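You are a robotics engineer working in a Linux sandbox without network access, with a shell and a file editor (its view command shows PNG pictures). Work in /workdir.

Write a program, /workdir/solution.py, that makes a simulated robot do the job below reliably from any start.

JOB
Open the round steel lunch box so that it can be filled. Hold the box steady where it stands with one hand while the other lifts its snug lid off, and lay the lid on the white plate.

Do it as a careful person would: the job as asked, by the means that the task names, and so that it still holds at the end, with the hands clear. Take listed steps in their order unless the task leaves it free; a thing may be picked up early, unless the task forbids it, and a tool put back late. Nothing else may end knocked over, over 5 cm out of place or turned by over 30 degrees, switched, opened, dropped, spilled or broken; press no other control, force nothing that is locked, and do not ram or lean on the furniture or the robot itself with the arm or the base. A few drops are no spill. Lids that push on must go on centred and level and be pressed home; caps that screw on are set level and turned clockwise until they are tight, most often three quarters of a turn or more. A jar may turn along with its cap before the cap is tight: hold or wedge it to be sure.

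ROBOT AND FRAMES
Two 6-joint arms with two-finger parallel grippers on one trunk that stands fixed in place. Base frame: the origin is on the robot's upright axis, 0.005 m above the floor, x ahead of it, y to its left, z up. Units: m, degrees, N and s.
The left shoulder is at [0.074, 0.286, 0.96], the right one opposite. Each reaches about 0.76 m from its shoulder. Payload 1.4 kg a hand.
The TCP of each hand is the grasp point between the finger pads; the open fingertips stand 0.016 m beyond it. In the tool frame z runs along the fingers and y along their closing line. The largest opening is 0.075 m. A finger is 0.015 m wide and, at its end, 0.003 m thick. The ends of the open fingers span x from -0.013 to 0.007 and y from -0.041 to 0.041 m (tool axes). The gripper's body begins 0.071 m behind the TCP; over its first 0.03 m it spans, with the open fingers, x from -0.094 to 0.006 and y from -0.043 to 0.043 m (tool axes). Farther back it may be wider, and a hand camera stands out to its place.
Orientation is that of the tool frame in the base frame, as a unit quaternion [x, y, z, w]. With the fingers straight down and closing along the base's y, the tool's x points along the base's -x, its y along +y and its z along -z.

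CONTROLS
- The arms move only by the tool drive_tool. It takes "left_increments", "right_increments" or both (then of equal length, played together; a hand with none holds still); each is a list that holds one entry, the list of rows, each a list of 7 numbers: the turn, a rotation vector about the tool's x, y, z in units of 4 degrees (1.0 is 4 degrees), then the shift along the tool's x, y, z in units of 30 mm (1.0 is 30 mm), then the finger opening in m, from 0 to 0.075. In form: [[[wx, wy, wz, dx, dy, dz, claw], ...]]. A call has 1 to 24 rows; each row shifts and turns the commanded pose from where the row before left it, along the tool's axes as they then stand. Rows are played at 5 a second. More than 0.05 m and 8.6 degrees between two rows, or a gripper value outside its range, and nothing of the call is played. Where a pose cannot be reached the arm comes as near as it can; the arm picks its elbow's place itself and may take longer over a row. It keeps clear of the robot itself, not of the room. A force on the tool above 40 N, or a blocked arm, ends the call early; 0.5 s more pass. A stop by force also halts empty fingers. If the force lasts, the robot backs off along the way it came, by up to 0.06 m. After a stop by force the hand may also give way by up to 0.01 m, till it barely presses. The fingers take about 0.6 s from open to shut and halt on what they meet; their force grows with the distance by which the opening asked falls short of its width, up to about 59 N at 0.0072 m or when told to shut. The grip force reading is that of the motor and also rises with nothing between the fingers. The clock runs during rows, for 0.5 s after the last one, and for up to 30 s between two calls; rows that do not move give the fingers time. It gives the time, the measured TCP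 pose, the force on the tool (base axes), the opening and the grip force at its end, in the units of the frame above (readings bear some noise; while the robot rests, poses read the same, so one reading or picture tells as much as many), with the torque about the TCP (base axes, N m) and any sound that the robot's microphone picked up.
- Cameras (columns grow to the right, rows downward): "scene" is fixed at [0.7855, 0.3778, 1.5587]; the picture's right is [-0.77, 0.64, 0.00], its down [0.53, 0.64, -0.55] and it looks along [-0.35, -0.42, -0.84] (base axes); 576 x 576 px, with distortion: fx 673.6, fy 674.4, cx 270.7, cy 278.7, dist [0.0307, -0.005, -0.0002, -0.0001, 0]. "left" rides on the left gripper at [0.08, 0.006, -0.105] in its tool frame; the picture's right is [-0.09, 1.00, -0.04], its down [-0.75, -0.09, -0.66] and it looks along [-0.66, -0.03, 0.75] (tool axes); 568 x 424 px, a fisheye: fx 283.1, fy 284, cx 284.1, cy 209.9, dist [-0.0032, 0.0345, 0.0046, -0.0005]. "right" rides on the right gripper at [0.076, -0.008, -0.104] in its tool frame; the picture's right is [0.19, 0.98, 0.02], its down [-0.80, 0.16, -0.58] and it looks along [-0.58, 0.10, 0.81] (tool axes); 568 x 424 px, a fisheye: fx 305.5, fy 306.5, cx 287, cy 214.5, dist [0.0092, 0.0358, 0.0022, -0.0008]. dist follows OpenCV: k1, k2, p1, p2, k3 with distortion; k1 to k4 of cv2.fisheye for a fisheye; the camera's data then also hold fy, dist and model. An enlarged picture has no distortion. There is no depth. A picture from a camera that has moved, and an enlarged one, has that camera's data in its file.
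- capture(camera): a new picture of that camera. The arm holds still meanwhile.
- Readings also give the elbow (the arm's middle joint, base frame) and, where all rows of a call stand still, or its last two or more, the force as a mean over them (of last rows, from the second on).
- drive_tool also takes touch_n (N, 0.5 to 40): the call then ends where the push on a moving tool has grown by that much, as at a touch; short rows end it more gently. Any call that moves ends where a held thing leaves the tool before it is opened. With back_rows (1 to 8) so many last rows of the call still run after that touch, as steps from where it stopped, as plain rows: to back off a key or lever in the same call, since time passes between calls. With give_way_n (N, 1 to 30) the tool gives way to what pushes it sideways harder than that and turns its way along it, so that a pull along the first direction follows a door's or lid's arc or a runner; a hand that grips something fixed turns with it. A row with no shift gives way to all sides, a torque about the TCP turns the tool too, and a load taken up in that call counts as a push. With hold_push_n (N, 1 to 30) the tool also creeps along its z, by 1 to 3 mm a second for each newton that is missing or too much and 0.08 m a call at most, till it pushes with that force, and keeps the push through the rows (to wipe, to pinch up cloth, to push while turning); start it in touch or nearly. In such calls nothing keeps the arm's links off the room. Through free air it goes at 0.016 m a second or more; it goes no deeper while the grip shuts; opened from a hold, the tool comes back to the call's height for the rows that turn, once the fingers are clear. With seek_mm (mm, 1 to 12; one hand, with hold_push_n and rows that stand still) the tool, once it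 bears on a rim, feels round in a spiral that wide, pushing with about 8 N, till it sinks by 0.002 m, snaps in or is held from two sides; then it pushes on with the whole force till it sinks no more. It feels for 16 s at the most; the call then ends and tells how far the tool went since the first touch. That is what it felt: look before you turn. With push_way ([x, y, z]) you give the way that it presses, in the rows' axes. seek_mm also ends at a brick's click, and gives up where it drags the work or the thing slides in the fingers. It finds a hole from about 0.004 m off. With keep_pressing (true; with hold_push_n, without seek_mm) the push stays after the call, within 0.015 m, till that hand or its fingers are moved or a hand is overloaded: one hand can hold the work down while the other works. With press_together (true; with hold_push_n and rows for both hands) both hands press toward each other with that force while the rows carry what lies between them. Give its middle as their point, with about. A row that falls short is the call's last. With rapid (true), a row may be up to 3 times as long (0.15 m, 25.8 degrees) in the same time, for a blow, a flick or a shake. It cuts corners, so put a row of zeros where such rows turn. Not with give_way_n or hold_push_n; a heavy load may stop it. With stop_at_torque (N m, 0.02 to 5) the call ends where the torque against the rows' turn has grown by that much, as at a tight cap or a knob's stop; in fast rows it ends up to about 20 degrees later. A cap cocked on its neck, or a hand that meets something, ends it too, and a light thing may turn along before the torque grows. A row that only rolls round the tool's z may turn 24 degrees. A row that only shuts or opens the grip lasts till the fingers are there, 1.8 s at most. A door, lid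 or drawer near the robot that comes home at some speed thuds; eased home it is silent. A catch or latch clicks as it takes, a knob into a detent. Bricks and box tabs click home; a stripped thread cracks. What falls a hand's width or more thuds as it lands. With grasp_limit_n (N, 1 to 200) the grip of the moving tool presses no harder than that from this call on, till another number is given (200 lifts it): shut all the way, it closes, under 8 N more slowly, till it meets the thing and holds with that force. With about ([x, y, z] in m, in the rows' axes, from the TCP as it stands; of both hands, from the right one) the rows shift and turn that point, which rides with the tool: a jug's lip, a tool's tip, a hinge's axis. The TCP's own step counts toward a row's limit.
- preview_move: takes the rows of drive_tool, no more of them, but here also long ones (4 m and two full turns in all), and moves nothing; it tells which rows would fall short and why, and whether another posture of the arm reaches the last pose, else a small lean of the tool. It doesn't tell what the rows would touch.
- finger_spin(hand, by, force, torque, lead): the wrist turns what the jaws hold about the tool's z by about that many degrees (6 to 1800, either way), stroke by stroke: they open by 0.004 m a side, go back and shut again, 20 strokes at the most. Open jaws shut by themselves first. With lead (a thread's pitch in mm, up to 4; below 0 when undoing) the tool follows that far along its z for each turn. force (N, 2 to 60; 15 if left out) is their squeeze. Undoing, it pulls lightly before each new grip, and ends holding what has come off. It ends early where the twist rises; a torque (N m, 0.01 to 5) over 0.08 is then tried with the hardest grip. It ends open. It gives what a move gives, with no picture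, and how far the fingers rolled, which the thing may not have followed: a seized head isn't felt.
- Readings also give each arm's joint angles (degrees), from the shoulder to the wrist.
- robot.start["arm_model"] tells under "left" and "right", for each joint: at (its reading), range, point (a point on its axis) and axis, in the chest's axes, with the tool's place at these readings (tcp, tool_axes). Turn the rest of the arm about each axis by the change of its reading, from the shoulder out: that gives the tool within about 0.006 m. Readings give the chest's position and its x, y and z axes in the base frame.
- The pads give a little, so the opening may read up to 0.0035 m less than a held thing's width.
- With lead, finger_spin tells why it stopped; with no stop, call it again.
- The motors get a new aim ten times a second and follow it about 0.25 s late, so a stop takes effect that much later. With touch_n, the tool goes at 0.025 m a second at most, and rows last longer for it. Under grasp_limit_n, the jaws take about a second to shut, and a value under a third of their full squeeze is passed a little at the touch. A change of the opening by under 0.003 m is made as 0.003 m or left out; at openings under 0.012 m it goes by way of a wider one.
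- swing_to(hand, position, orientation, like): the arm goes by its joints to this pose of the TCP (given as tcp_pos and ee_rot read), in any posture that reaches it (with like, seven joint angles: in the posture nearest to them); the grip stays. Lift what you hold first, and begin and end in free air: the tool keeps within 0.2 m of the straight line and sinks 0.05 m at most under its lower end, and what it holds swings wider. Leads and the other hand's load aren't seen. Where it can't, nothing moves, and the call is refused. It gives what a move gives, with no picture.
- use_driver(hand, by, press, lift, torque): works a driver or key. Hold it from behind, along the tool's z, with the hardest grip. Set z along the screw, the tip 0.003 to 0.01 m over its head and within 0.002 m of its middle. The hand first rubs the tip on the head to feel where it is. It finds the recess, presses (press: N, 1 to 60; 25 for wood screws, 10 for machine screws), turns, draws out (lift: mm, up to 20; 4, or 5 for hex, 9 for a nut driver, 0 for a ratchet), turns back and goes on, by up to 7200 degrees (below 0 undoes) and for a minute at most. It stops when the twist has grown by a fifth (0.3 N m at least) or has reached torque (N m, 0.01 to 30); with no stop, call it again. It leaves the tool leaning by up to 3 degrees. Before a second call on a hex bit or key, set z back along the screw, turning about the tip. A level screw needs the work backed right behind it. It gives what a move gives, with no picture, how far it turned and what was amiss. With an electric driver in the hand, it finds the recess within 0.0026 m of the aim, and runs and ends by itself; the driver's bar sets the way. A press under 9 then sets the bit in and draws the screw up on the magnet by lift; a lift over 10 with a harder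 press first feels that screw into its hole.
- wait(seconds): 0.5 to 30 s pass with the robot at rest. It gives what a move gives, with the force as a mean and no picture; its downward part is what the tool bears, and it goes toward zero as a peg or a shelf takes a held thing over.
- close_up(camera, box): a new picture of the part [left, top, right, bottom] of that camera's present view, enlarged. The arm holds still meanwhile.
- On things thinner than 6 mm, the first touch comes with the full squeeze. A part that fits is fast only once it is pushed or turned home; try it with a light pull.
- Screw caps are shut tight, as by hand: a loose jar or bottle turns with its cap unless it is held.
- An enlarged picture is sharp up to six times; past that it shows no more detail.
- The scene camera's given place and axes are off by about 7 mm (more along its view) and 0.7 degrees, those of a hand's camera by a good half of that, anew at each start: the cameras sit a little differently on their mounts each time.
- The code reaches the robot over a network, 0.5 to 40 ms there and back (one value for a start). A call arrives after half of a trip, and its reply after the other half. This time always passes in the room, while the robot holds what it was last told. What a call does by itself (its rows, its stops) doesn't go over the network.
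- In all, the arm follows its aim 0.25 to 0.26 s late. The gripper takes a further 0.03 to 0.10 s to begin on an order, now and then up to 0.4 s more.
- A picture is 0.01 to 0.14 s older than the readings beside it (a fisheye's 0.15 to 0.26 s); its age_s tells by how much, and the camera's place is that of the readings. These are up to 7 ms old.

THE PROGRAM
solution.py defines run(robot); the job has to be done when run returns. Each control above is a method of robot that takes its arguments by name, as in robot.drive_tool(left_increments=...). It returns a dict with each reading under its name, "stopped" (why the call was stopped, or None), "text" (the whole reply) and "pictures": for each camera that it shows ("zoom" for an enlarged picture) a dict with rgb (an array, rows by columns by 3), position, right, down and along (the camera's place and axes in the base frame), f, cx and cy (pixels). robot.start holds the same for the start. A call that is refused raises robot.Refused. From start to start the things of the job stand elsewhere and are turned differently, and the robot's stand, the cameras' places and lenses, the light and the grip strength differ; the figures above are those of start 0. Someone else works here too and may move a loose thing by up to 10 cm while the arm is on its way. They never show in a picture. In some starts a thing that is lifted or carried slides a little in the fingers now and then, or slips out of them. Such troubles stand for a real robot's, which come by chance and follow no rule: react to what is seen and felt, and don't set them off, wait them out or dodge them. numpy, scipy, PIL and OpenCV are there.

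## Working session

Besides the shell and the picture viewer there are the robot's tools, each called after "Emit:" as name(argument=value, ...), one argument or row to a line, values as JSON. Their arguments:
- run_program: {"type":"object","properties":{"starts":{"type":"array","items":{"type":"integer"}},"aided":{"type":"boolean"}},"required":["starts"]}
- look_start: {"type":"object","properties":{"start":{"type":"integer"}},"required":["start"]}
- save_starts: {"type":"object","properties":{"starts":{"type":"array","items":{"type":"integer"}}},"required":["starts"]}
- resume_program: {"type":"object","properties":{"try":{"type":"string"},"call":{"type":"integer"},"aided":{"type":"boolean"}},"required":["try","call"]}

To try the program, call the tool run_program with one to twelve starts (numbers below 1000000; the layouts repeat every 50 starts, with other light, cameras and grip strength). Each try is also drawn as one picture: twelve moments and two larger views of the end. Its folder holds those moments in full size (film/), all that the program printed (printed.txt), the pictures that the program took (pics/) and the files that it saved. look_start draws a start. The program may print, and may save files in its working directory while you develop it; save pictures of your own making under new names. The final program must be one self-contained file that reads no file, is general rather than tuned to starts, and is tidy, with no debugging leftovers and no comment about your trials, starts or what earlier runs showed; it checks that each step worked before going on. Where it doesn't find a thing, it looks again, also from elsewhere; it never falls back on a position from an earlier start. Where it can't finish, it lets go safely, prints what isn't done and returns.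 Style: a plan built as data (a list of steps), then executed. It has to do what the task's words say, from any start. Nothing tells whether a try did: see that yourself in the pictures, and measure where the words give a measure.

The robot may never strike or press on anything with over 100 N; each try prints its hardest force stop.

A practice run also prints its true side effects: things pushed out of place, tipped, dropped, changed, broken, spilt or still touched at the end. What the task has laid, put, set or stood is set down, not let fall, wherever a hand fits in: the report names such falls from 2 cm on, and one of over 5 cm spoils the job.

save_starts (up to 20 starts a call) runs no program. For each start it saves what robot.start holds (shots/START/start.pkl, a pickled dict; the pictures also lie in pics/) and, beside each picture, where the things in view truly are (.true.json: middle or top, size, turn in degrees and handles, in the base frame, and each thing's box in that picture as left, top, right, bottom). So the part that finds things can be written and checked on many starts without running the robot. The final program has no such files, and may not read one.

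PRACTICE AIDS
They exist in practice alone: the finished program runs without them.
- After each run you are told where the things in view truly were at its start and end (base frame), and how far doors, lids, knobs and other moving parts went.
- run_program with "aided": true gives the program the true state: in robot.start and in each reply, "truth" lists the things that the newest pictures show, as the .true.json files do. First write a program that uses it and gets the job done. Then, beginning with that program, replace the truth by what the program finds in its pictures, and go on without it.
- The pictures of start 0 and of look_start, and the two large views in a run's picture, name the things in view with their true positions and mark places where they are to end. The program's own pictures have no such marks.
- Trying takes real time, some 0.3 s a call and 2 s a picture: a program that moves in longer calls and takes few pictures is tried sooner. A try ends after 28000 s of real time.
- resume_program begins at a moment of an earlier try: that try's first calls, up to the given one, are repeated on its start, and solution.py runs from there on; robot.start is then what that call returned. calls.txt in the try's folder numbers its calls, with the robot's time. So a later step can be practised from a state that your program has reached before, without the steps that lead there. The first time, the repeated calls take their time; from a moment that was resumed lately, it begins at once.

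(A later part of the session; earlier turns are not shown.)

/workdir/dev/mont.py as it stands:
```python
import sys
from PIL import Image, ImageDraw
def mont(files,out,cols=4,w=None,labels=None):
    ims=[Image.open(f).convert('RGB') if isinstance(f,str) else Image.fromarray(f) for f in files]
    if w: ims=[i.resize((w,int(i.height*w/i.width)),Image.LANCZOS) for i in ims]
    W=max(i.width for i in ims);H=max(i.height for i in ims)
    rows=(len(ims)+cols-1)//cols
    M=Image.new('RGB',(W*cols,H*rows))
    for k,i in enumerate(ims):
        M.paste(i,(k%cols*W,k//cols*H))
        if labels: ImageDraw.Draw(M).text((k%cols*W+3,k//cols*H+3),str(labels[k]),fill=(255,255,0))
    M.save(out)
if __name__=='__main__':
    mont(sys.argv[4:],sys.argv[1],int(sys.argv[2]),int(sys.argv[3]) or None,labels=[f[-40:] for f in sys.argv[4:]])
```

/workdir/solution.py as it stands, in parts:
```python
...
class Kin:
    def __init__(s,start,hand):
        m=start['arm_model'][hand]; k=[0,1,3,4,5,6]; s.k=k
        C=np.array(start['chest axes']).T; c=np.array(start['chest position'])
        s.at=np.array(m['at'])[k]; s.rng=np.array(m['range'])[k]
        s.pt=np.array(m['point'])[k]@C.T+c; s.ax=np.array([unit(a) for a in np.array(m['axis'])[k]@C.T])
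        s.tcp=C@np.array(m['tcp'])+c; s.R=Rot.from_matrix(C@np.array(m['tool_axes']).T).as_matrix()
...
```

View /workdir/dev/m1.png

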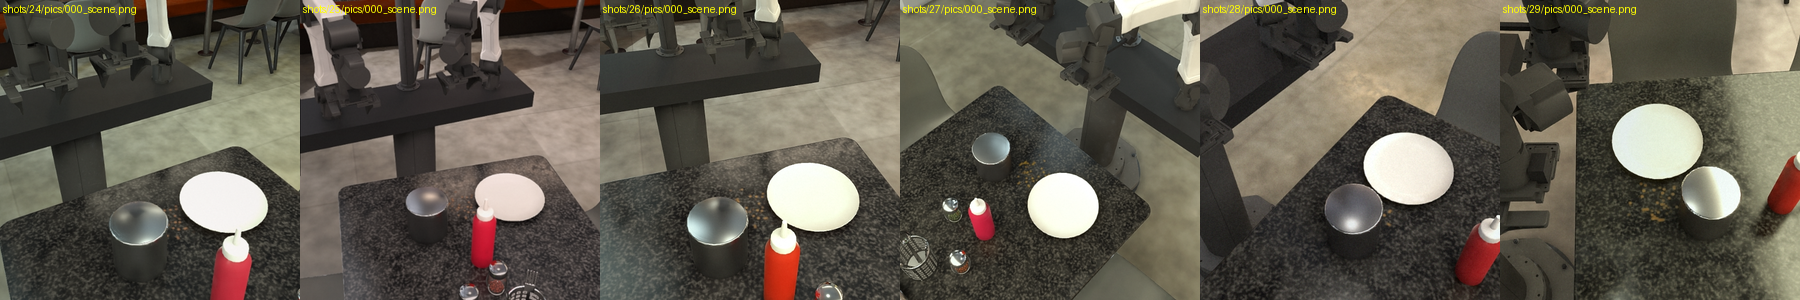

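```bash
mkdir -p /workdir/src; cd /workdir/src; cat > a_head.py <<'E'
"""Open the round steel lunch box and lay its lid on the white plate.

Box and lid are both wider than the jaws. The right hand takes the box between
its open fingertips and the left hand pushes it into them from the other side.
The left jaws then spread: one tip stays on the wall, the other lifts the lid
by its overhang. The loose lid is drawn out a little, gripped by its faces,
lifted off and set down on the plate.
"""
import cv2
import numpy as np
from scipy.ndimage import gaussian_filter1d, maximum_filter1d
from scipy.spatial.transform import Rotation

UP = np.array([0.0, 0.0, 1.0])

# The things (m). The box's place is the middle of its rim.
BOX_RADIUS, BOX_HEIGHT = 0.0548, 0.100
LID_RADIUS, LID_EDGE = 0.0568, 0.011
PLATE_RADIUS, PLATE_HEIGHT = 0.1022, 0.019
BOTTLE_RADIUS, BOTTLE_HEIGHT = 0.028, 0.15
WORK_AREA = ((0.36, 0.86), (-0.36, 0.46))
USUAL_TABLE_HEIGHT = 0.745


class Failure(Exception):
    """A step did not work and the job cannot go on."""


def unit(v):
    return v / np.maximum(np.linalg.norm(v, axis=-1, keepdims=True), 1e-12)


def heading(degrees):
    """Level unit vector(s) at an angle from the base's x axis."""
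    a = np.radians(degrees)
    return np.stack([np.cos(a), np.sin(a), np.zeros_like(a)], -1)


def bearing(v):
    return np.degrees(np.arctan2(v[..., 1], v[..., 0]))


def flat(v):
    return v * [1.0, 1.0, 0.0]


def apart(a, b):
    """Distance as seen from above."""
    return np.linalg.norm(flat(a - b), axis=-1)


def turn(rotvec):
    return Rotation.from_rotvec(rotvec).as_matrix()


def rotvec_of(matrix):
    return Rotation.from_matrix(matrix).as_rotvec()


E
cat > b_vision.py <<'E'
# ------------------------------------------------------------------ pictures

def project(pic, points):
    """Pixels of base-frame points."""
    d = points - pic["position"]
    x, y, z = d @ pic["right"], d @ pic["down"], d @ pic["along"]
    k = pic.get("dist")
    if pic.get("model") == "fisheye":
        r = np.hypot(x, y) + 1e-12
        t = np.arctan2(r, z)
        gain = t * np.polyval([*k[::-1], 1.0], np.minimum(t * t, 2.5)) / r
    else:
        gain = 1.0 / np.maximum(z, 1e-3)
        if k is not None:
            r2 = np.minimum((x * x + y * y) * gain ** 2, 1.0)
            gain = gain * (1 + k[0] * r2 + k[1] * r2 ** 2 + k[4] * r2 ** 3)
    return np.stack([pic["f"] * x * gain + pic["cx"],
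                     pic.get("fy", pic["f"]) * y * gain + pic["cy"]], -1)


def in_view(pic, pixels):
    rows, columns = pic["rgb"].shape[:2]
    return ((pixels >= 1) & (pixels <= [columns - 2, rows - 2])).all(-1)


def cells(image, pixels):
    """Row and column indices of the nearest pixels."""
    return (np.clip(np.rint(pixels[..., 1]), 0, image.shape[0] - 1).astype(int),
            np.clip(np.rint(pixels[..., 0]), 0, image.shape[1] - 1).astype(int))


def log_image(pic):
    return np.log(pic["rgb"].astype(np.float32) + 25.0)


def pixels_per_metre(pic, point):
    across = unit(np.cross(point - pic["position"], pic["down"])) * 0.001
    return np.linalg.norm(project(pic, point + across) - project(pic, point)) * 1000


def normals_of(curves):
    tangent = unit(np.gradient(curves, axis=-2))
    return np.stack([-tangent[..., 1], tangent[..., 0]], -1)


def arc(centre, radius, start, stop, count):
    angles = np.linspace(start, stop, count, axis=-1)
    return centre[..., None, :] + radius * heading(angles)


def lid_outline(eye, centre, count):
    """Far edge of the lid's top and near edge of its skirt."""
    view = bearing(eye - centre)
    half = np.degrees(np.arccos(np.minimum(LID_RADIUS / apart(eye, centre), 0.95)))
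    return [
        (arc(centre + UP * 0.0112, LID_RADIUS - 0.0014, view + half + 12, view - half + 348, count), 1.3, "step"),
        (arc(centre + UP * 0.0008, LID_RADIUS - 0.0004, view - half + 8, view + half - 8, count), 1.0, "seam"),
    ]


def box_outline(eye, centre, count):
    """Curves of the shut box as seen from eye: (points, weight, kind)."""
    view = bearing(eye - centre)
    half = np.degrees(np.arccos(np.minimum(BOX_RADIUS / apart(eye, centre), 0.95)))
    drop = np.linspace(0.006, BOX_HEIGHT - 0.005, count)[:, None] * UP
    sides = [(centre + BOX_RADIUS * heading(view + s * half))[..., None, :] - drop for s in (1, -1)]
    foot = arc(centre - UP * (BOX_HEIGHT - 0.001), BOX_RADIUS - 0.001, view - half + 10, view + half - 10, count)
    return lid_outline(eye, centre, count) + [(side, 0.7, "step") for side in sides] + [(foot, 0.5, "step")]


def plate_outline(eye, centre, count):
    return [(arc(centre, PLATE_RADIUS, a, a + 120.0, count), 1.0, "step") for a in (0.0, 120.0, 240.0)]


def edge_maps(pic, directions=12):
    """Strength of long edges at each pixel, for each direction of their normal."""
    grey = log_image(pic).mean(-1)
    y, x = np.mgrid[-9:10, -9:10]
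    maps = []
    for a in np.arange(directions) * np.pi / directions:
        across, along = x * np.cos(a) + y * np.sin(a), y * np.cos(a) - x * np.sin(a)
        kernel = across * np.exp(-across ** 2 / 2.0 - along ** 2 / 32.0)
        response = np.abs(cv2.filter2D(grey, -1, 2 * kernel / np.abs(kernel).sum()))
        maps.append(cv2.dilate(response, np.ones((3, 3))))
    maps = np.array(maps)
    return np.clip((maps - np.roll(maps, directions // 2, 0)) / (maps + 0.12), 0, 1)


def outline_scores(pic, outline, places):
    """How well an outline lies on the picture's edges at each of many places."""
    maps = edge_maps(pic)
    total = weights = 0.0
    for points, weight, _ in outline(pic["position"], places, 18):
        pixels = project(pic, points)
        which = np.rint(bearing(normals_of(pixels)) / 180 * len(maps)).astype(int) % len(maps)
        strength = maps[(which, *cells(maps[0], pixels))]
        total = total + weight * np.where(in_view(pic, pixels), strength, 0.1).mean(-1)
        weights += weight
    return total / weights


def grid(x_range, y_range, z, step):
    x, y = np.meshgrid(np.arange(*x_range, step), np.arange(*y_range, step))
    return np.stack([x.ravel(), y.ravel(), np.full(x.size, z)], -1)


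def disc(places, radius):
    """Points spread evenly over a level disc at each place."""
    i = np.arange(24)
    return places[..., None, :] + radius * np.sqrt((i + 0.5) / 24)[:, None] * heading(i * 137.5)


def roughness(pic):
    """Fine grain at each pixel: high on the stone top, low on steel and china."""
    grey = log_image(pic).mean(-1)
    return cv2.blur(np.abs(cv2.GaussianBlur(grey, (0, 0), 1.0) - cv2.GaussianBlur(grey, (0, 0), 2.0)), (5, 5))


def whiteness(pic):
    least = cv2.GaussianBlur(pic["rgb"].min(-1).astype(np.float32), (0, 0), 1.5)
    return np.clip(least / np.percentile(least, 98.5), 0, 1)


def spot_plate(pic, places):
    """The best of the given places for the plate, and its score."""
    white = whiteness(pic)
    pixels = project(pic, disc(places, PLATE_RADIUS * 0.95))
    filled = (white[cells(white, pixels)] * in_view(pic, pixels)).mean(-1)
    scores = outline_scores(pic, plate_outline, places) * filled ** 2
    return places[scores.argmax()], scores.max()


def spot_lid(pic, outline, places):
    """The best of the given places for the lid, on its box or alone, and its score."""
    rough = roughness(pic)
    grain = np.median(rough[cells(rough, project(pic, disc(places + UP * LID_EDGE, 0.045)))], -1)
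    scores = outline_scores(pic, outline, places) / (1 + (grain / 0.02) ** 2)
    return places[scores.argmax()], scores.max()


def edge_profiles(image, pixels, normals, kind, span):
    """Evidence for an edge at each offset across a curve, by stretches of it."""
    samples = (pixels[:, None] + normals[:, None] * np.arange(-span, span + 1)[:, None]).astype(np.float32)
    strip = cv2.remap(image, samples[..., 0], samples[..., 1], cv2.INTER_LINEAR, borderMode=cv2.BORDER_REPLICATE)
    strip = strip.reshape(STRETCHES, -1, *strip.shape[1:]).mean(1)
    slope = np.sqrt((gaussian_filter1d(strip, 1.0, axis=1, order=1) ** 2).mean(-1))
    if kind == "seam":
        grey = strip.mean(-1)
        dip = gaussian_filter1d(grey, 2.5, axis=1) - gaussian_filter1d(grey, 1.0, axis=1)
        slope = np.maximum(dip - gaussian_filter1d(grey, 3.0, axis=1, order=1).__abs__(), 0) + 0.15 * slope
    slope = slope * (slope / (maximum_filter1d(slope, 7, axis=1) + 1e-6)) ** 2
    return slope / (maximum_filter1d(slope, 7, axis=1) + 0.02)


STRETCHES = 12


def fit_outline(pic, outline, centre, shift, lean=0.0, tilt=(0.0, 0.0)):
    """Fit an outline to the picture, within about shift (m) and lean (degrees).

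    Gives the centre, the tilt (a level rotation vector) and a score from 0 to 1.
    """
    image = log_image(pic)
    random = np.random.default_rng(0)
    scale = pixels_per_metre(pic, centre)
    first = np.array([*centre, *tilt[:2]])
    limits = np.array([*np.broadcast_to(shift, 3), *np.radians([lean, lean])]) + 1e-9

    def curves(pose):
        axes = turn([*pose[3:], 0.0])
        parts = outline((pic["position"] - pose[:3]) @ axes, np.zeros(3), STRETCHES * 12)
        return project(pic, np.array([part[0] for part in parts]) @ axes.T + pose[:3]), parts

    pose = first
    for share in (1.0, 0.4, 0.12):
        pixels, parts = curves(pose)
        normals = normals_of(pixels)
        span = int((limits[:3].max() * 1.6 + limits[3] * 0.1) * share * scale) + 8
        evidence = np.concatenate([edge_profiles(image, p, n, part[2], span)
                                   for p, n, part in zip(pixels, normals, parts)])
        evidence[~in_view(pic, pixels).reshape(len(evidence), -1).all(1)] = 0.15
        weights = np.repeat([part[1] for part in parts], STRETCHES)
        slopes = np.array([((curves(pose + 1e-4 * e)[0] - pixels) * normals).sum(-1)
                           .reshape(len(evidence), -1).mean(1) / 1e-4 for e in np.eye(5)])

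        def rate(steps, blur):
            table = gaussian_filter1d(maximum_filter1d(evidence, 2 * int(blur) + 1, axis=1), max(blur, 0.6), axis=1)
            at = np.clip(steps @ slopes + span, 0, 2 * span - 1e-6)
            low, rows = at.astype(int), np.arange(len(table))
            found = table[rows, low] * (1 + low - at) + table[rows, low + 1] * (at - low)
            return found @ weights / weights.sum() - 0.01 * (((pose + steps - first) / limits) ** 2).sum(1)

        steps = random.normal(size=(20000, 5)) * limits * share * 0.6
        blur = span / 12
        while True:
            scores = rate(steps, blur)
            best = steps[np.argsort(-scores)[:150]]
            if blur < 0.25:
                break
            stiffness = slopes @ slopes.T / len(evidence) / (0.5 * blur) ** 2 + np.diag((limits * share * 0.3) ** -2.0)
            spread = np.linalg.cholesky(np.linalg.inv(stiffness))
            steps = np.vstack([best, np.repeat(best, 30, 0) + random.normal(size=(4500, 5)) @ spread.T])
            blur *= 0.7
        pose = pose + best[0]
    return pose[:3], np.array([*pose[3:], 0.0]), scores.max()


def find_bottle(pics, table):
    """Foot of the red bottle from all given pictures, or None."""
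    places = grid((0.36, 1.05), WORK_AREA[1], table, 0.005)
    heights = np.linspace(0.015, BOTTLE_HEIGHT - 0.01, 8)[:, None] * UP
    total = np.zeros(len(places))
    for pic in pics:
        r, g, b = np.moveaxis(pic["rgb"].astype(float), -1, 0)
        red = cv2.GaussianBlur(((r > 1.9 * g + 10) & (r > 1.4 * b)).astype(np.float32), (0, 0), 1.5)
        away = unit(flat(places - pic["position"]))[:, None] * BOTTLE_RADIUS
        across = np.cross(away, UP)
        foot = places[:, None]

        def share(*points):
            pixels = project(pic, np.concatenate(points, 1))
            return (red[cells(red, pixels)] * in_view(pic, pixels)).mean(1)

        total += (share(*[foot + heights + s * across for s in (-0.75, 0, 0.75)], foot - 0.7 * away)
                  - share(*[foot + heights + s * across for s in (-1.3, 1.3)])
                  - 0.5 * share(foot - 1.4 * away, foot + away + UP * (BOTTLE_HEIGHT + 0.015)))
    return places[total.argmax()] if total.max() > 0.55 else None


E
cat > ../dev/mk.sh <<'E'
#!/bin/bash
cd /workdir; cat src/[a-e]_*.py > dev/sol.py
if [ "$1" = dev ]; then cat dev/sol.py dev/wrap.py > solution.py; fi
if [ "$1" = final ]; then cp dev/sol.py solution.py; fi
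E
chmod +x ../dev/mk.sh; ../dev/mk.sh; cd ../dev; cat > t1.py <<'E'
from sol import *
import pickle,json,time,glob,sys
np.set_printoptions(precision=3,suppress=True,linewidth=160)
for s in sorted(int(d.split('/')[-1]) for d in glob.glob('../shots/*')):
    if len(sys.argv)>1 and s<int(sys.argv[1]): continue
    d=pickle.load(open(f'../shots/{s}/start.pkl','rb'));T={}
    for c in('scene','left','right'):
        for t in json.load(open(f'../shots/{s}/pics/000_{c}.true.json'))['things']: T[t['name']]=np.array(t['centre'])
    pic=d['pictures']['scene'];t0=time.time()
    p,ps=spot_plate(pic,grid(*WORK_AREA,0.745+0.019,0.004))
    G=grid(*WORK_AREA,0.845,0.004)
    b,bs=spot_lid(pic,box_outline,G)
    b2,bs2=spot_lid(pic,box_outline,G[apart(G,b)>0.03])
    pf,_,pq=fit_outline(pic,plate_outline,p,0.015)
    bf,_,bq=fit_outline(pic,box_outline,b,0.012)
    k=find_bottle(d['pictures'].values(),0.745)
    mm=lambda v:np.round(v*1000).astype(int)
    print(s,'plate %.2f'%ps,mm(pf-T['snack plate']-[0,0,.0095]),'%.2f'%pq,'box',mm(b-T['steel lunch box']-[0,0,.05]),'%.2f/%.2f'%(bs,bs2),mm(bf-T['steel lunch box']-[0,0,.05]),'%.2f'%bq,'bot',None if k is None else mm(k-T['steel lunch box'])[:2],mm(k-T['nozzle cap'])[:2] if k is not None and 'nozzle cap' in T else '')
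print(time.time()-t0)
E
python3 t1.py
```

```text
0 plate 0.67 [13 10 34] 0.71 box [ 3 -5  5] 0.46/0.29 [ 1 -6  2] 0.43 bot [194 -32] 
1 plate 0.69 [21 -4 22] 0.72 box [-6  3  1] 0.47/0.25 [-1  4  3] 0.40 bot [119  97] 
2 plate 0.78 [ 0  5 20] 0.74 box [-4 -7  9] 0.37/0.23 [-2 -9  3] 0.41 bot [ 93 116] 
3 plate 0.68 [13  0 41] 0.50 box [-24  19   4] 0.39/0.21 [-32  23  -6] 0.41 bot [110 150] [-6 12]
4 plate 0.78 [-6 -7  8] 0.72 box [-6  5 -7] 0.50/0.23 [ -7  13 -21] 0.46 bot [126  53] 
5 plate 0.68 [-10 -20  13] 0.69 box [ -5   6 -10] 0.55/0.22 [-7  2 -7] 0.47 bot [ 65 139] 
6 plate 0.76 [  9 -17  25] 0.66 box [-14   4  -2] 0.41/0.33 [-18   4  -7] 0.37 bot [175  97] 
7 plate 0.63 [ 5  8 23] 0.66 box [-17  -9  -9] 0.43/0.23 [-15  -6  -8] 0.35 bot [202  35] 
8 plate 0.80 [ 26 -12  16] 0.74 box [ 14 -12   5] 0.42/0.26 [  9 -17  -4] 0.35 bot [200  76] [34  7]
9 plate 0.42 [ 4 -8 32] 0.56 box [-21  -7  -8] 0.50/0.26 [-14  -7   3] 0.43 bot [70 65] 
10 plate 0.81 [14 -6 17] 0.73 box [4 7 3] 0.42/0.24 [5 4 2] 0.38 bot [212 -26] 
11 plate 0.60 [ 11 -22  22] 0.66 box [-13 -11  -4] 0.52/0.31 [-18  -9 -12] 0.43 bot [43 98] 
12 plate 0.76 [11  0 18] 0.74 box [-2  6  5] 0.41/0.31 [0 6 2] 0.41 bot [154 129] 
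13 plate 0.56 [ 16 -20  29] 0.65 box [ 2  9 -5] 0.52/0.26 [ 1  7 -2] 0.46 bot [123 131] 
14 plate 0.42 [20 15 24] 0.66 box [-12  -8  -9] 0.53/0.34 [-6 -3 -5] 0.45 bot [165  72] 
15 plate 0.84 [ 9  7 15] 0.72 box [-6 -5  7] 0.35/0.34 [-14 -14  -8] 0.31 bot [165  69] 
16 plate 0.85 [29  6  9] 0.72 box [ 5  1 -8] 0.44/0.24 [-16 -10 -25] 0.38 bot [223 127] 
17 plate 0.59 [ -7 -10  28] 0.70 box [-17   6   3] 0.57/0.29 [-17   5   1] 0.51 bot [139  79] 
18 plate 0.48 [  5 -18  20] 0.56 box [-13  11  -8] 0.46/0.22 [-12  11  -6] 0.34 bot [97 51] [-3  4]
19 plate 0.82 [ -3 -28   4] 0.74 box [ -8 -14   0] 0.43/0.25 [ -9  -2 -19] 0.39 bot [149  99] 
20 plate 0.70 [ 19 -19  24] 0.60 box [-3 11  1] 0.47/0.35 [-4 13 -2] 0.44 bot [125  36] 
21 plate 0.61 [15 -9 28] 0.73 box [-4 -7  6] 0.47/0.33 [ 4 -4 12] 0.40 bot [134  81] 
22 plate 0.64 [  8 -24  29] 0.71 box [4 3 4] 0.51/0.23 [ 4  6 -3] 0.44 bot [42 99] [  4 -11]
23 plate 0.57 [10 31 37] 0.71 box [7 9 5] 0.47/0.28 [ 6 10  2] 0.47 bot [137  -2] 
24 plate 0.72 [28 -8 22] 0.74 box [7 7 4] 0.40/0.31 [13  5  5] 0.37 bot [194  76] 
25 plate 0.72 [ 19 -23  19] 0.67 box [-4 -8  5] 0.32/0.23 [-16  -5  -8] 0.31 bot [153  78] 
26 plate 0.76 [16 -4 20] 0.70 box [-6  8 -1] 0.39/0.34 [5 5 3] 0.36 bot [113  88] 
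27 plate 0.81 [ 17 -10  35] 0.69 box [ -2 -23   1] 0.58/0.31 [ -2 -26  -5] 0.49 bot [181 146] 
28 plate 0.79 [  1 -17  11] 0.76 box [-6 -3  7] 0.39/0.23 [-10   4 -17] 0.37 bot [223  78] 
29 plate 0.79 [ -3 -18   4] 0.74 box [-2 -6  5] 0.39/0.23 [ -1   1 -20] 0.36 bot [143   5] 
1.703794240951538
```

Emit:
save_starts(
  starts=[50,51,52,53,54,55,56,57,58,59,60,61,62,63,64,65,66,67,68,69],
)

```text
shots/50: start.pkl, pics/000_scene.true.json, pics/000_right.true.json, pics/000_left.true.json
shots/51: start.pkl, pics/000_scene.true.json, pics/000_right.true.json, pics/000_left.true.json
shots/52: start.pkl, pics/000_scene.true.json, pics/000_right.true.json, pics/000_left.true.json
shots/53: start.pkl, pics/000_scene.true.json, pics/000_right.true.json, pics/000_left.true.json
shots/54: start.pkl, pics/000_scene.true.json, pics/000_right.true.json, pics/000_left.true.json
shots/55: start.pkl, pics/000_scene.true.json, pics/000_right.true.json, pics/000_left.true.json
shots/56: start.pkl, pics/000_scene.true.json, pics/000_right.true.json, pics/000_left.true.json
shots/57: start.pkl, pics/000_scene.true.json, pics/000_right.true.json, pics/000_left.true.json
shots/58: start.pkl, pics/000_scene.true.json, pics/000_right.true.json, pics/000_left.true.json
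shots/59: start.pkl, pics/000_scene.true.json, pics/000_right.true.json, pics/000_left.true.json
shots/60: start.pkl, pics/000_scene.true.json, pics/000_right.true.json, pics/000_left.true.json
shots/61: start.pkl, pics/000_scene.true.json, pics/000_right.true.json, pics/000_left.true.json
shots/62: start.pkl, pics/000_scene.true.json, pics/000_right.true.json, pics/000_left.true.json
shots/63: start.pkl, pics/000_scene.true.json, pics/000_right.true.json, pics/000_left.true.json
shots/64: start.pkl, pics/000_scene.true.json, pics/000_right.true.json, pics/000_left.true.json
shots/65: start.pkl, pics/000_scene.true.json, pics/000_right.true.json, pics/000_left.true.json
shots/66: start.pkl, pics/000_scene.true.json, pics/000_right.true.json, pics/000_left.true.json
shots/67: start.pkl, pics/000_scene.true.json, pics/000_right.true.json, pics/000_left.true.json
shots/68: start.pkl, pics/000_scene.true.json, pics/000_right.true.json, pics/000_left.true.json
shots/69: start.pkl, pics/000_scene.true.json, pics/000_right.true.json, pics/000_left.true.json
```

Emit:
save_starts(
  starts=[70,71,72,73,74,75,76,77,78,79,101,102,105,109,111,118,120,122,123,126],
)

```text
shots/70: start.pkl, pics/000_scene.true.json, pics/000_right.true.json, pics/000_left.true.json
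shots/71: start.pkl, pics/000_scene.true.json, pics/000_right.true.json, pics/000_left.true.json
shots/72: start.pkl, pics/000_scene.true.json, pics/000_right.true.json, pics/000_left.true.json
shots/73: start.pkl, pics/000_scene.true.json, pics/000_right.true.json, pics/000_left.true.json
shots/74: start.pkl, pics/000_scene.true.json, pics/000_right.true.json, pics/000_left.true.json
shots/75: start.pkl, pics/000_scene.true.json, pics/000_right.true.json, pics/000_left.true.json
shots/76: start.pkl, pics/000_scene.true.json, pics/000_right.true.json, pics/000_left.true.json
shots/77: start.pkl, pics/000_scene.true.json, pics/000_right.true.json, pics/000_left.true.json
shots/78: start.pkl, pics/000_scene.true.json, pics/000_right.true.json, pics/000_left.true.json
shots/79: start.pkl, pics/000_scene.true.json, pics/000_right.true.json, pics/000_left.true.json
shots/101: start.pkl, pics/000_scene.true.json, pics/000_right.true.json, pics/000_left.true.json
shots/102: start.pkl, pics/000_scene.true.json, pics/000_right.true.json, pics/000_left.true.json
shots/105: start.pkl, pics/000_scene.true.json, pics/000_right.true.json, pics/000_left.true.json
shots/109: start.pkl, pics/000_scene.true.json, pics/000_right.true.json, pics/000_left.true.json
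shots/111: start.pkl, pics/000_scene.true.json, pics/000_right.true.json, pics/000_left.true.json
shots/118: start.pkl, pics/000_scene.true.json, pics/000_right.true.json, pics/000_left.true.json
shots/120: start.pkl, pics/000_scene.true.json, pics/000_right.true.json, pics/000_left.true.json
shots/122: start.pkl, pics/000_scene.true.json, pics/000_right.true.json, pics/000_left.true.json
shots/123: start.pkl, pics/000_scene.true.json, pics/000_right.true.json, pics/000_left.true.json
shots/126: start.pkl, pics/000_scene.true.json, pics/000_right.true.json, pics/000_left.true.json
```

```bash
cd /workdir/dev; sed -i 's/= 0.1022, 0.019/= 0.105, 0.019/' ../src/a_head.py; ./mk.sh; cat > t2.py <<'E'
from sol import *
import pickle,json,time,glob,sys
from multiprocessing import Pool
np.set_printoptions(precision=3,suppress=True,linewidth=160)
mm=lambda v:np.round(v*1000).astype(int)
def one(s):
    d=pickle.load(open(f'../shots/{s}/start.pkl','rb'));T={}
    for c in('scene','left','right'):
        for t in json.load(open(f'../shots/{s}/pics/000_{c}.true.json'))['things']: T[t['name']]=np.array(t['centre'])
    pic=d['pictures']['scene']; B=T['steel lunch box']+[0,0,.05]; P=T['snack plate']+[0,0,.0095]
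    p,ps=spot_plate(pic,grid(*WORK_AREA,0.745+0.019,0.004))
    G=grid(*WORK_AREA,0.845,0.003)
    b,bs=spot_lid(pic,box_outline,G[apart(G,B)<0.05])
    b2,bs2=spot_lid(pic,box_outline,G[apart(G,B)>0.05])
    if bs<1.4*bs2 or apart(p,P)>0.03 or ps<0.5 or apart(b,B)>0.03: print(s,'plate %.2f'%ps,mm(p-P),'box',mm(b-B),'%.2f/%.2f'%(bs,bs2),mm(b2-B),mm(b2),flush=True)
    return [apart(p,P),apart(b,B),ps,bs,bs2]
r=np.array(Pool(2).map(one,sorted(int(d.split('/')[-1]) for d in glob.glob('../shots/*'))))
print(np.percentile(r,[0,10,50,90,100],axis=0))
E
OMP_NUM_THREADS=1 OPENBLAS_NUM_THREADS=1 python3 t2.py
```

```text
12 plate 0.76 [1 6 6] box [1 8 5] 0.42/0.31 [-206   23    5] [360   9 845]
3 plate 0.77 [-22  24   5] box [-23  20   4] 0.42/0.21 [-59 194   4] [561 159 845]
15 plate 0.78 [2 5 8] box [-4 -2  7] 0.36/0.34 [-247  169    7] [363 150 845]
6 plate 0.84 [-10   3  -1] box [-16   2  -2] 0.45/0.33 [-250  -55   -2] [360 -87 845]
20 plate 0.74 [0 8 1] box [-3 11  1] 0.47/0.35 [-315 -193    1] [ 360 -144  845]
52 plate 0.74 [  2 -12   9] box [ 0 -7  9] 0.34/0.34 [-288  -79    9] [384 -60 845]
24 plate 0.83 [12  7  5] box [7 9 4] 0.39/0.31 [-221  -27    4] [360 -78 845]
25 plate 0.72 [  4 -16   6] box [-5 -7  5] 0.33/0.23 [ 25 182   5] [597  54 845]
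26 plate 0.80 [-1  5  0] box [-2  6 -1] 0.44/0.35 [-284  -21   -1] [378  -9 845]
65 plate 0.77 [ 6 -7  8] box [ 2 -8  7] 0.37/0.33 [-250  157    7] [360 138 845]
58 plate 0.71 [ -2 -10   6] box [-11   0   5] 0.29/0.22 [-170   -9    5] [ 360 -105  845]
67 plate 0.56 [14  5  3] box [ 5 13  3] 0.35/0.29 [-241  -20    3] [360   6 845]
59 plate 0.48 [ 1  3 -7] box [-5  8 -8] 0.39/0.27 [-284 -223   -8] [ 381 -168  845]
60 plate 0.84 [5 1 4] box [ 1 -6  3] 0.39/0.34 [-188  192    3] [360 153 845]
62 plate 0.79 [ 5 -2  6] box [-2  2  5] 0.44/0.34 [-197   17    5] [369   3 845]
71 plate 0.61 [11 -3  7] box [12  0  6] 0.33/0.37 [-192  -12    6] [384 -33 845]
75 plate 0.83 [ -4 -20   6] box [-11 -28   5] 0.44/0.30 [-212  215    5] [360  87 845]
76 plate 0.56 [  7 -15   0] box [ 16 -27  -1] 0.60/0.34 [106  45  -1] [768  57 845]
118 plate 0.80 [ 5  6 -7] box [ 8  6 -8] 0.31/0.27 [ -76 -231   -8] [ 537 -162  845]
120 plate 0.56 [  8 -36   1] box [  0 -19   1] 0.40/0.25 [108   8   1] [783  57 845]
78 plate 0.77 [ 9 -1  8] box [7 3 7] 0.37/0.31 [-182   21    7] [360  48 845]
101 plate 0.76 [-5 -7  2] box [-10   3   1] 0.35/0.30 [-286   15    1] [ 360 -132  845]
126 plate 0.83 [ 7 -3  0] box [-2 -9 -1] 0.37/0.35 [-302  195   -1] [360 207 845]
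102 plate 0.83 [6 0 9] box [-3  5  9] 0.34/0.30 [-300  -16    9] [372   3 845]
105 plate 0.80 [-1  4 -9] box [ -6   3 -10] 0.47/0.34 [-324   63  -10] [381   9 845]
[[0.003 0.003 0.484 0.291 0.205]
 [0.005 0.006 0.621 0.353 0.226]
 [0.01  0.011 0.783 0.466 0.28 ]
 [0.02  0.024 0.831 0.555 0.338]
 [0.037 0.031 0.851 0.605 0.366]]
```

```bash
cd /workdir/dev; python3 - <<'E'
s=open('../src/b_vision.py').read()
a=s.index('def spot_lid'); b=s.index('def edge_profiles')
s=s[:a]+'''def spot_lid(pic, outline, places):
    """The best of the given places for the lid, on its box or alone, and its score."""
    rough = roughness(pic)
    top = places + UP * LID_EDGE
    inside = np.median(rough[cells(rough, project(pic, disc(top, 0.045)))], -1)
    around = np.percentile(rough[cells(rough, project(pic, arc(top, 0.085, 0.0, 345.0, 24)))], 60, axis=-1)
    scores = outline_scores(pic, outline, places) / (1 + (inside / 0.02) ** 2)
    if outline is box_outline:
        grey = cv2.blur(log_image(pic).mean(-1), (5, 5))
        front = places + unit(flat(pic["position"] - places)) * 0.04 - UP * 0.06
        lid, wall = (grey[cells(grey, project(pic, points))].mean(-1) for points in (disc(top, 0.05), disc(front, 0.025)))
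        scores *= np.clip(0.5 + around / 0.02, 0, 1) * np.clip(0.55 + lid - wall, 0.3, 1)
    return places[scores.argmax()], scores.max()


'''+s[b:]
open('../src/b_vision.py','w').write(s)
E
./mk.sh; sed -i 's/ or apart(p,P)>0.03 or ps<0.5 or apart(b,B)>0.03//' t2.py; OMP_NUM_THREADS=1 OPENBLAS_NUM_THREADS=1 python3 t2.py
```

```text
58 plate 0.71 [ -2 -10   6] box [-11   0   5] 0.29/0.22 [ 16 390   5] [546 294 845]
68 plate 0.81 [ 1 -6 -7] box [-7 -9 -8] 0.15/0.20 [-58  93  -8] [555 162 845]
60 plate 0.84 [5 1 4] box [ 1 -6  3] 0.25/0.20 [ 76 264   3] [624 225 845]
118 plate 0.80 [ 5  6 -7] box [ 8  6 -8] 0.31/0.27 [ -76 -231   -8] [ 537 -162  845]
[[0.003 0.003 0.484 0.147 0.173]
 [0.005 0.006 0.621 0.344 0.185]
 [0.01  0.011 0.783 0.463 0.208]
 [0.02  0.024 0.831 0.55  0.241]
 [0.037 0.03  0.851 0.605 0.303]]
```

```bash
cd /workdir; python3 dev/mont.py dev/m1.png 4 400 shots/{58,60,68,118}/pics/000_scene.png
```

```text
(no output)
```

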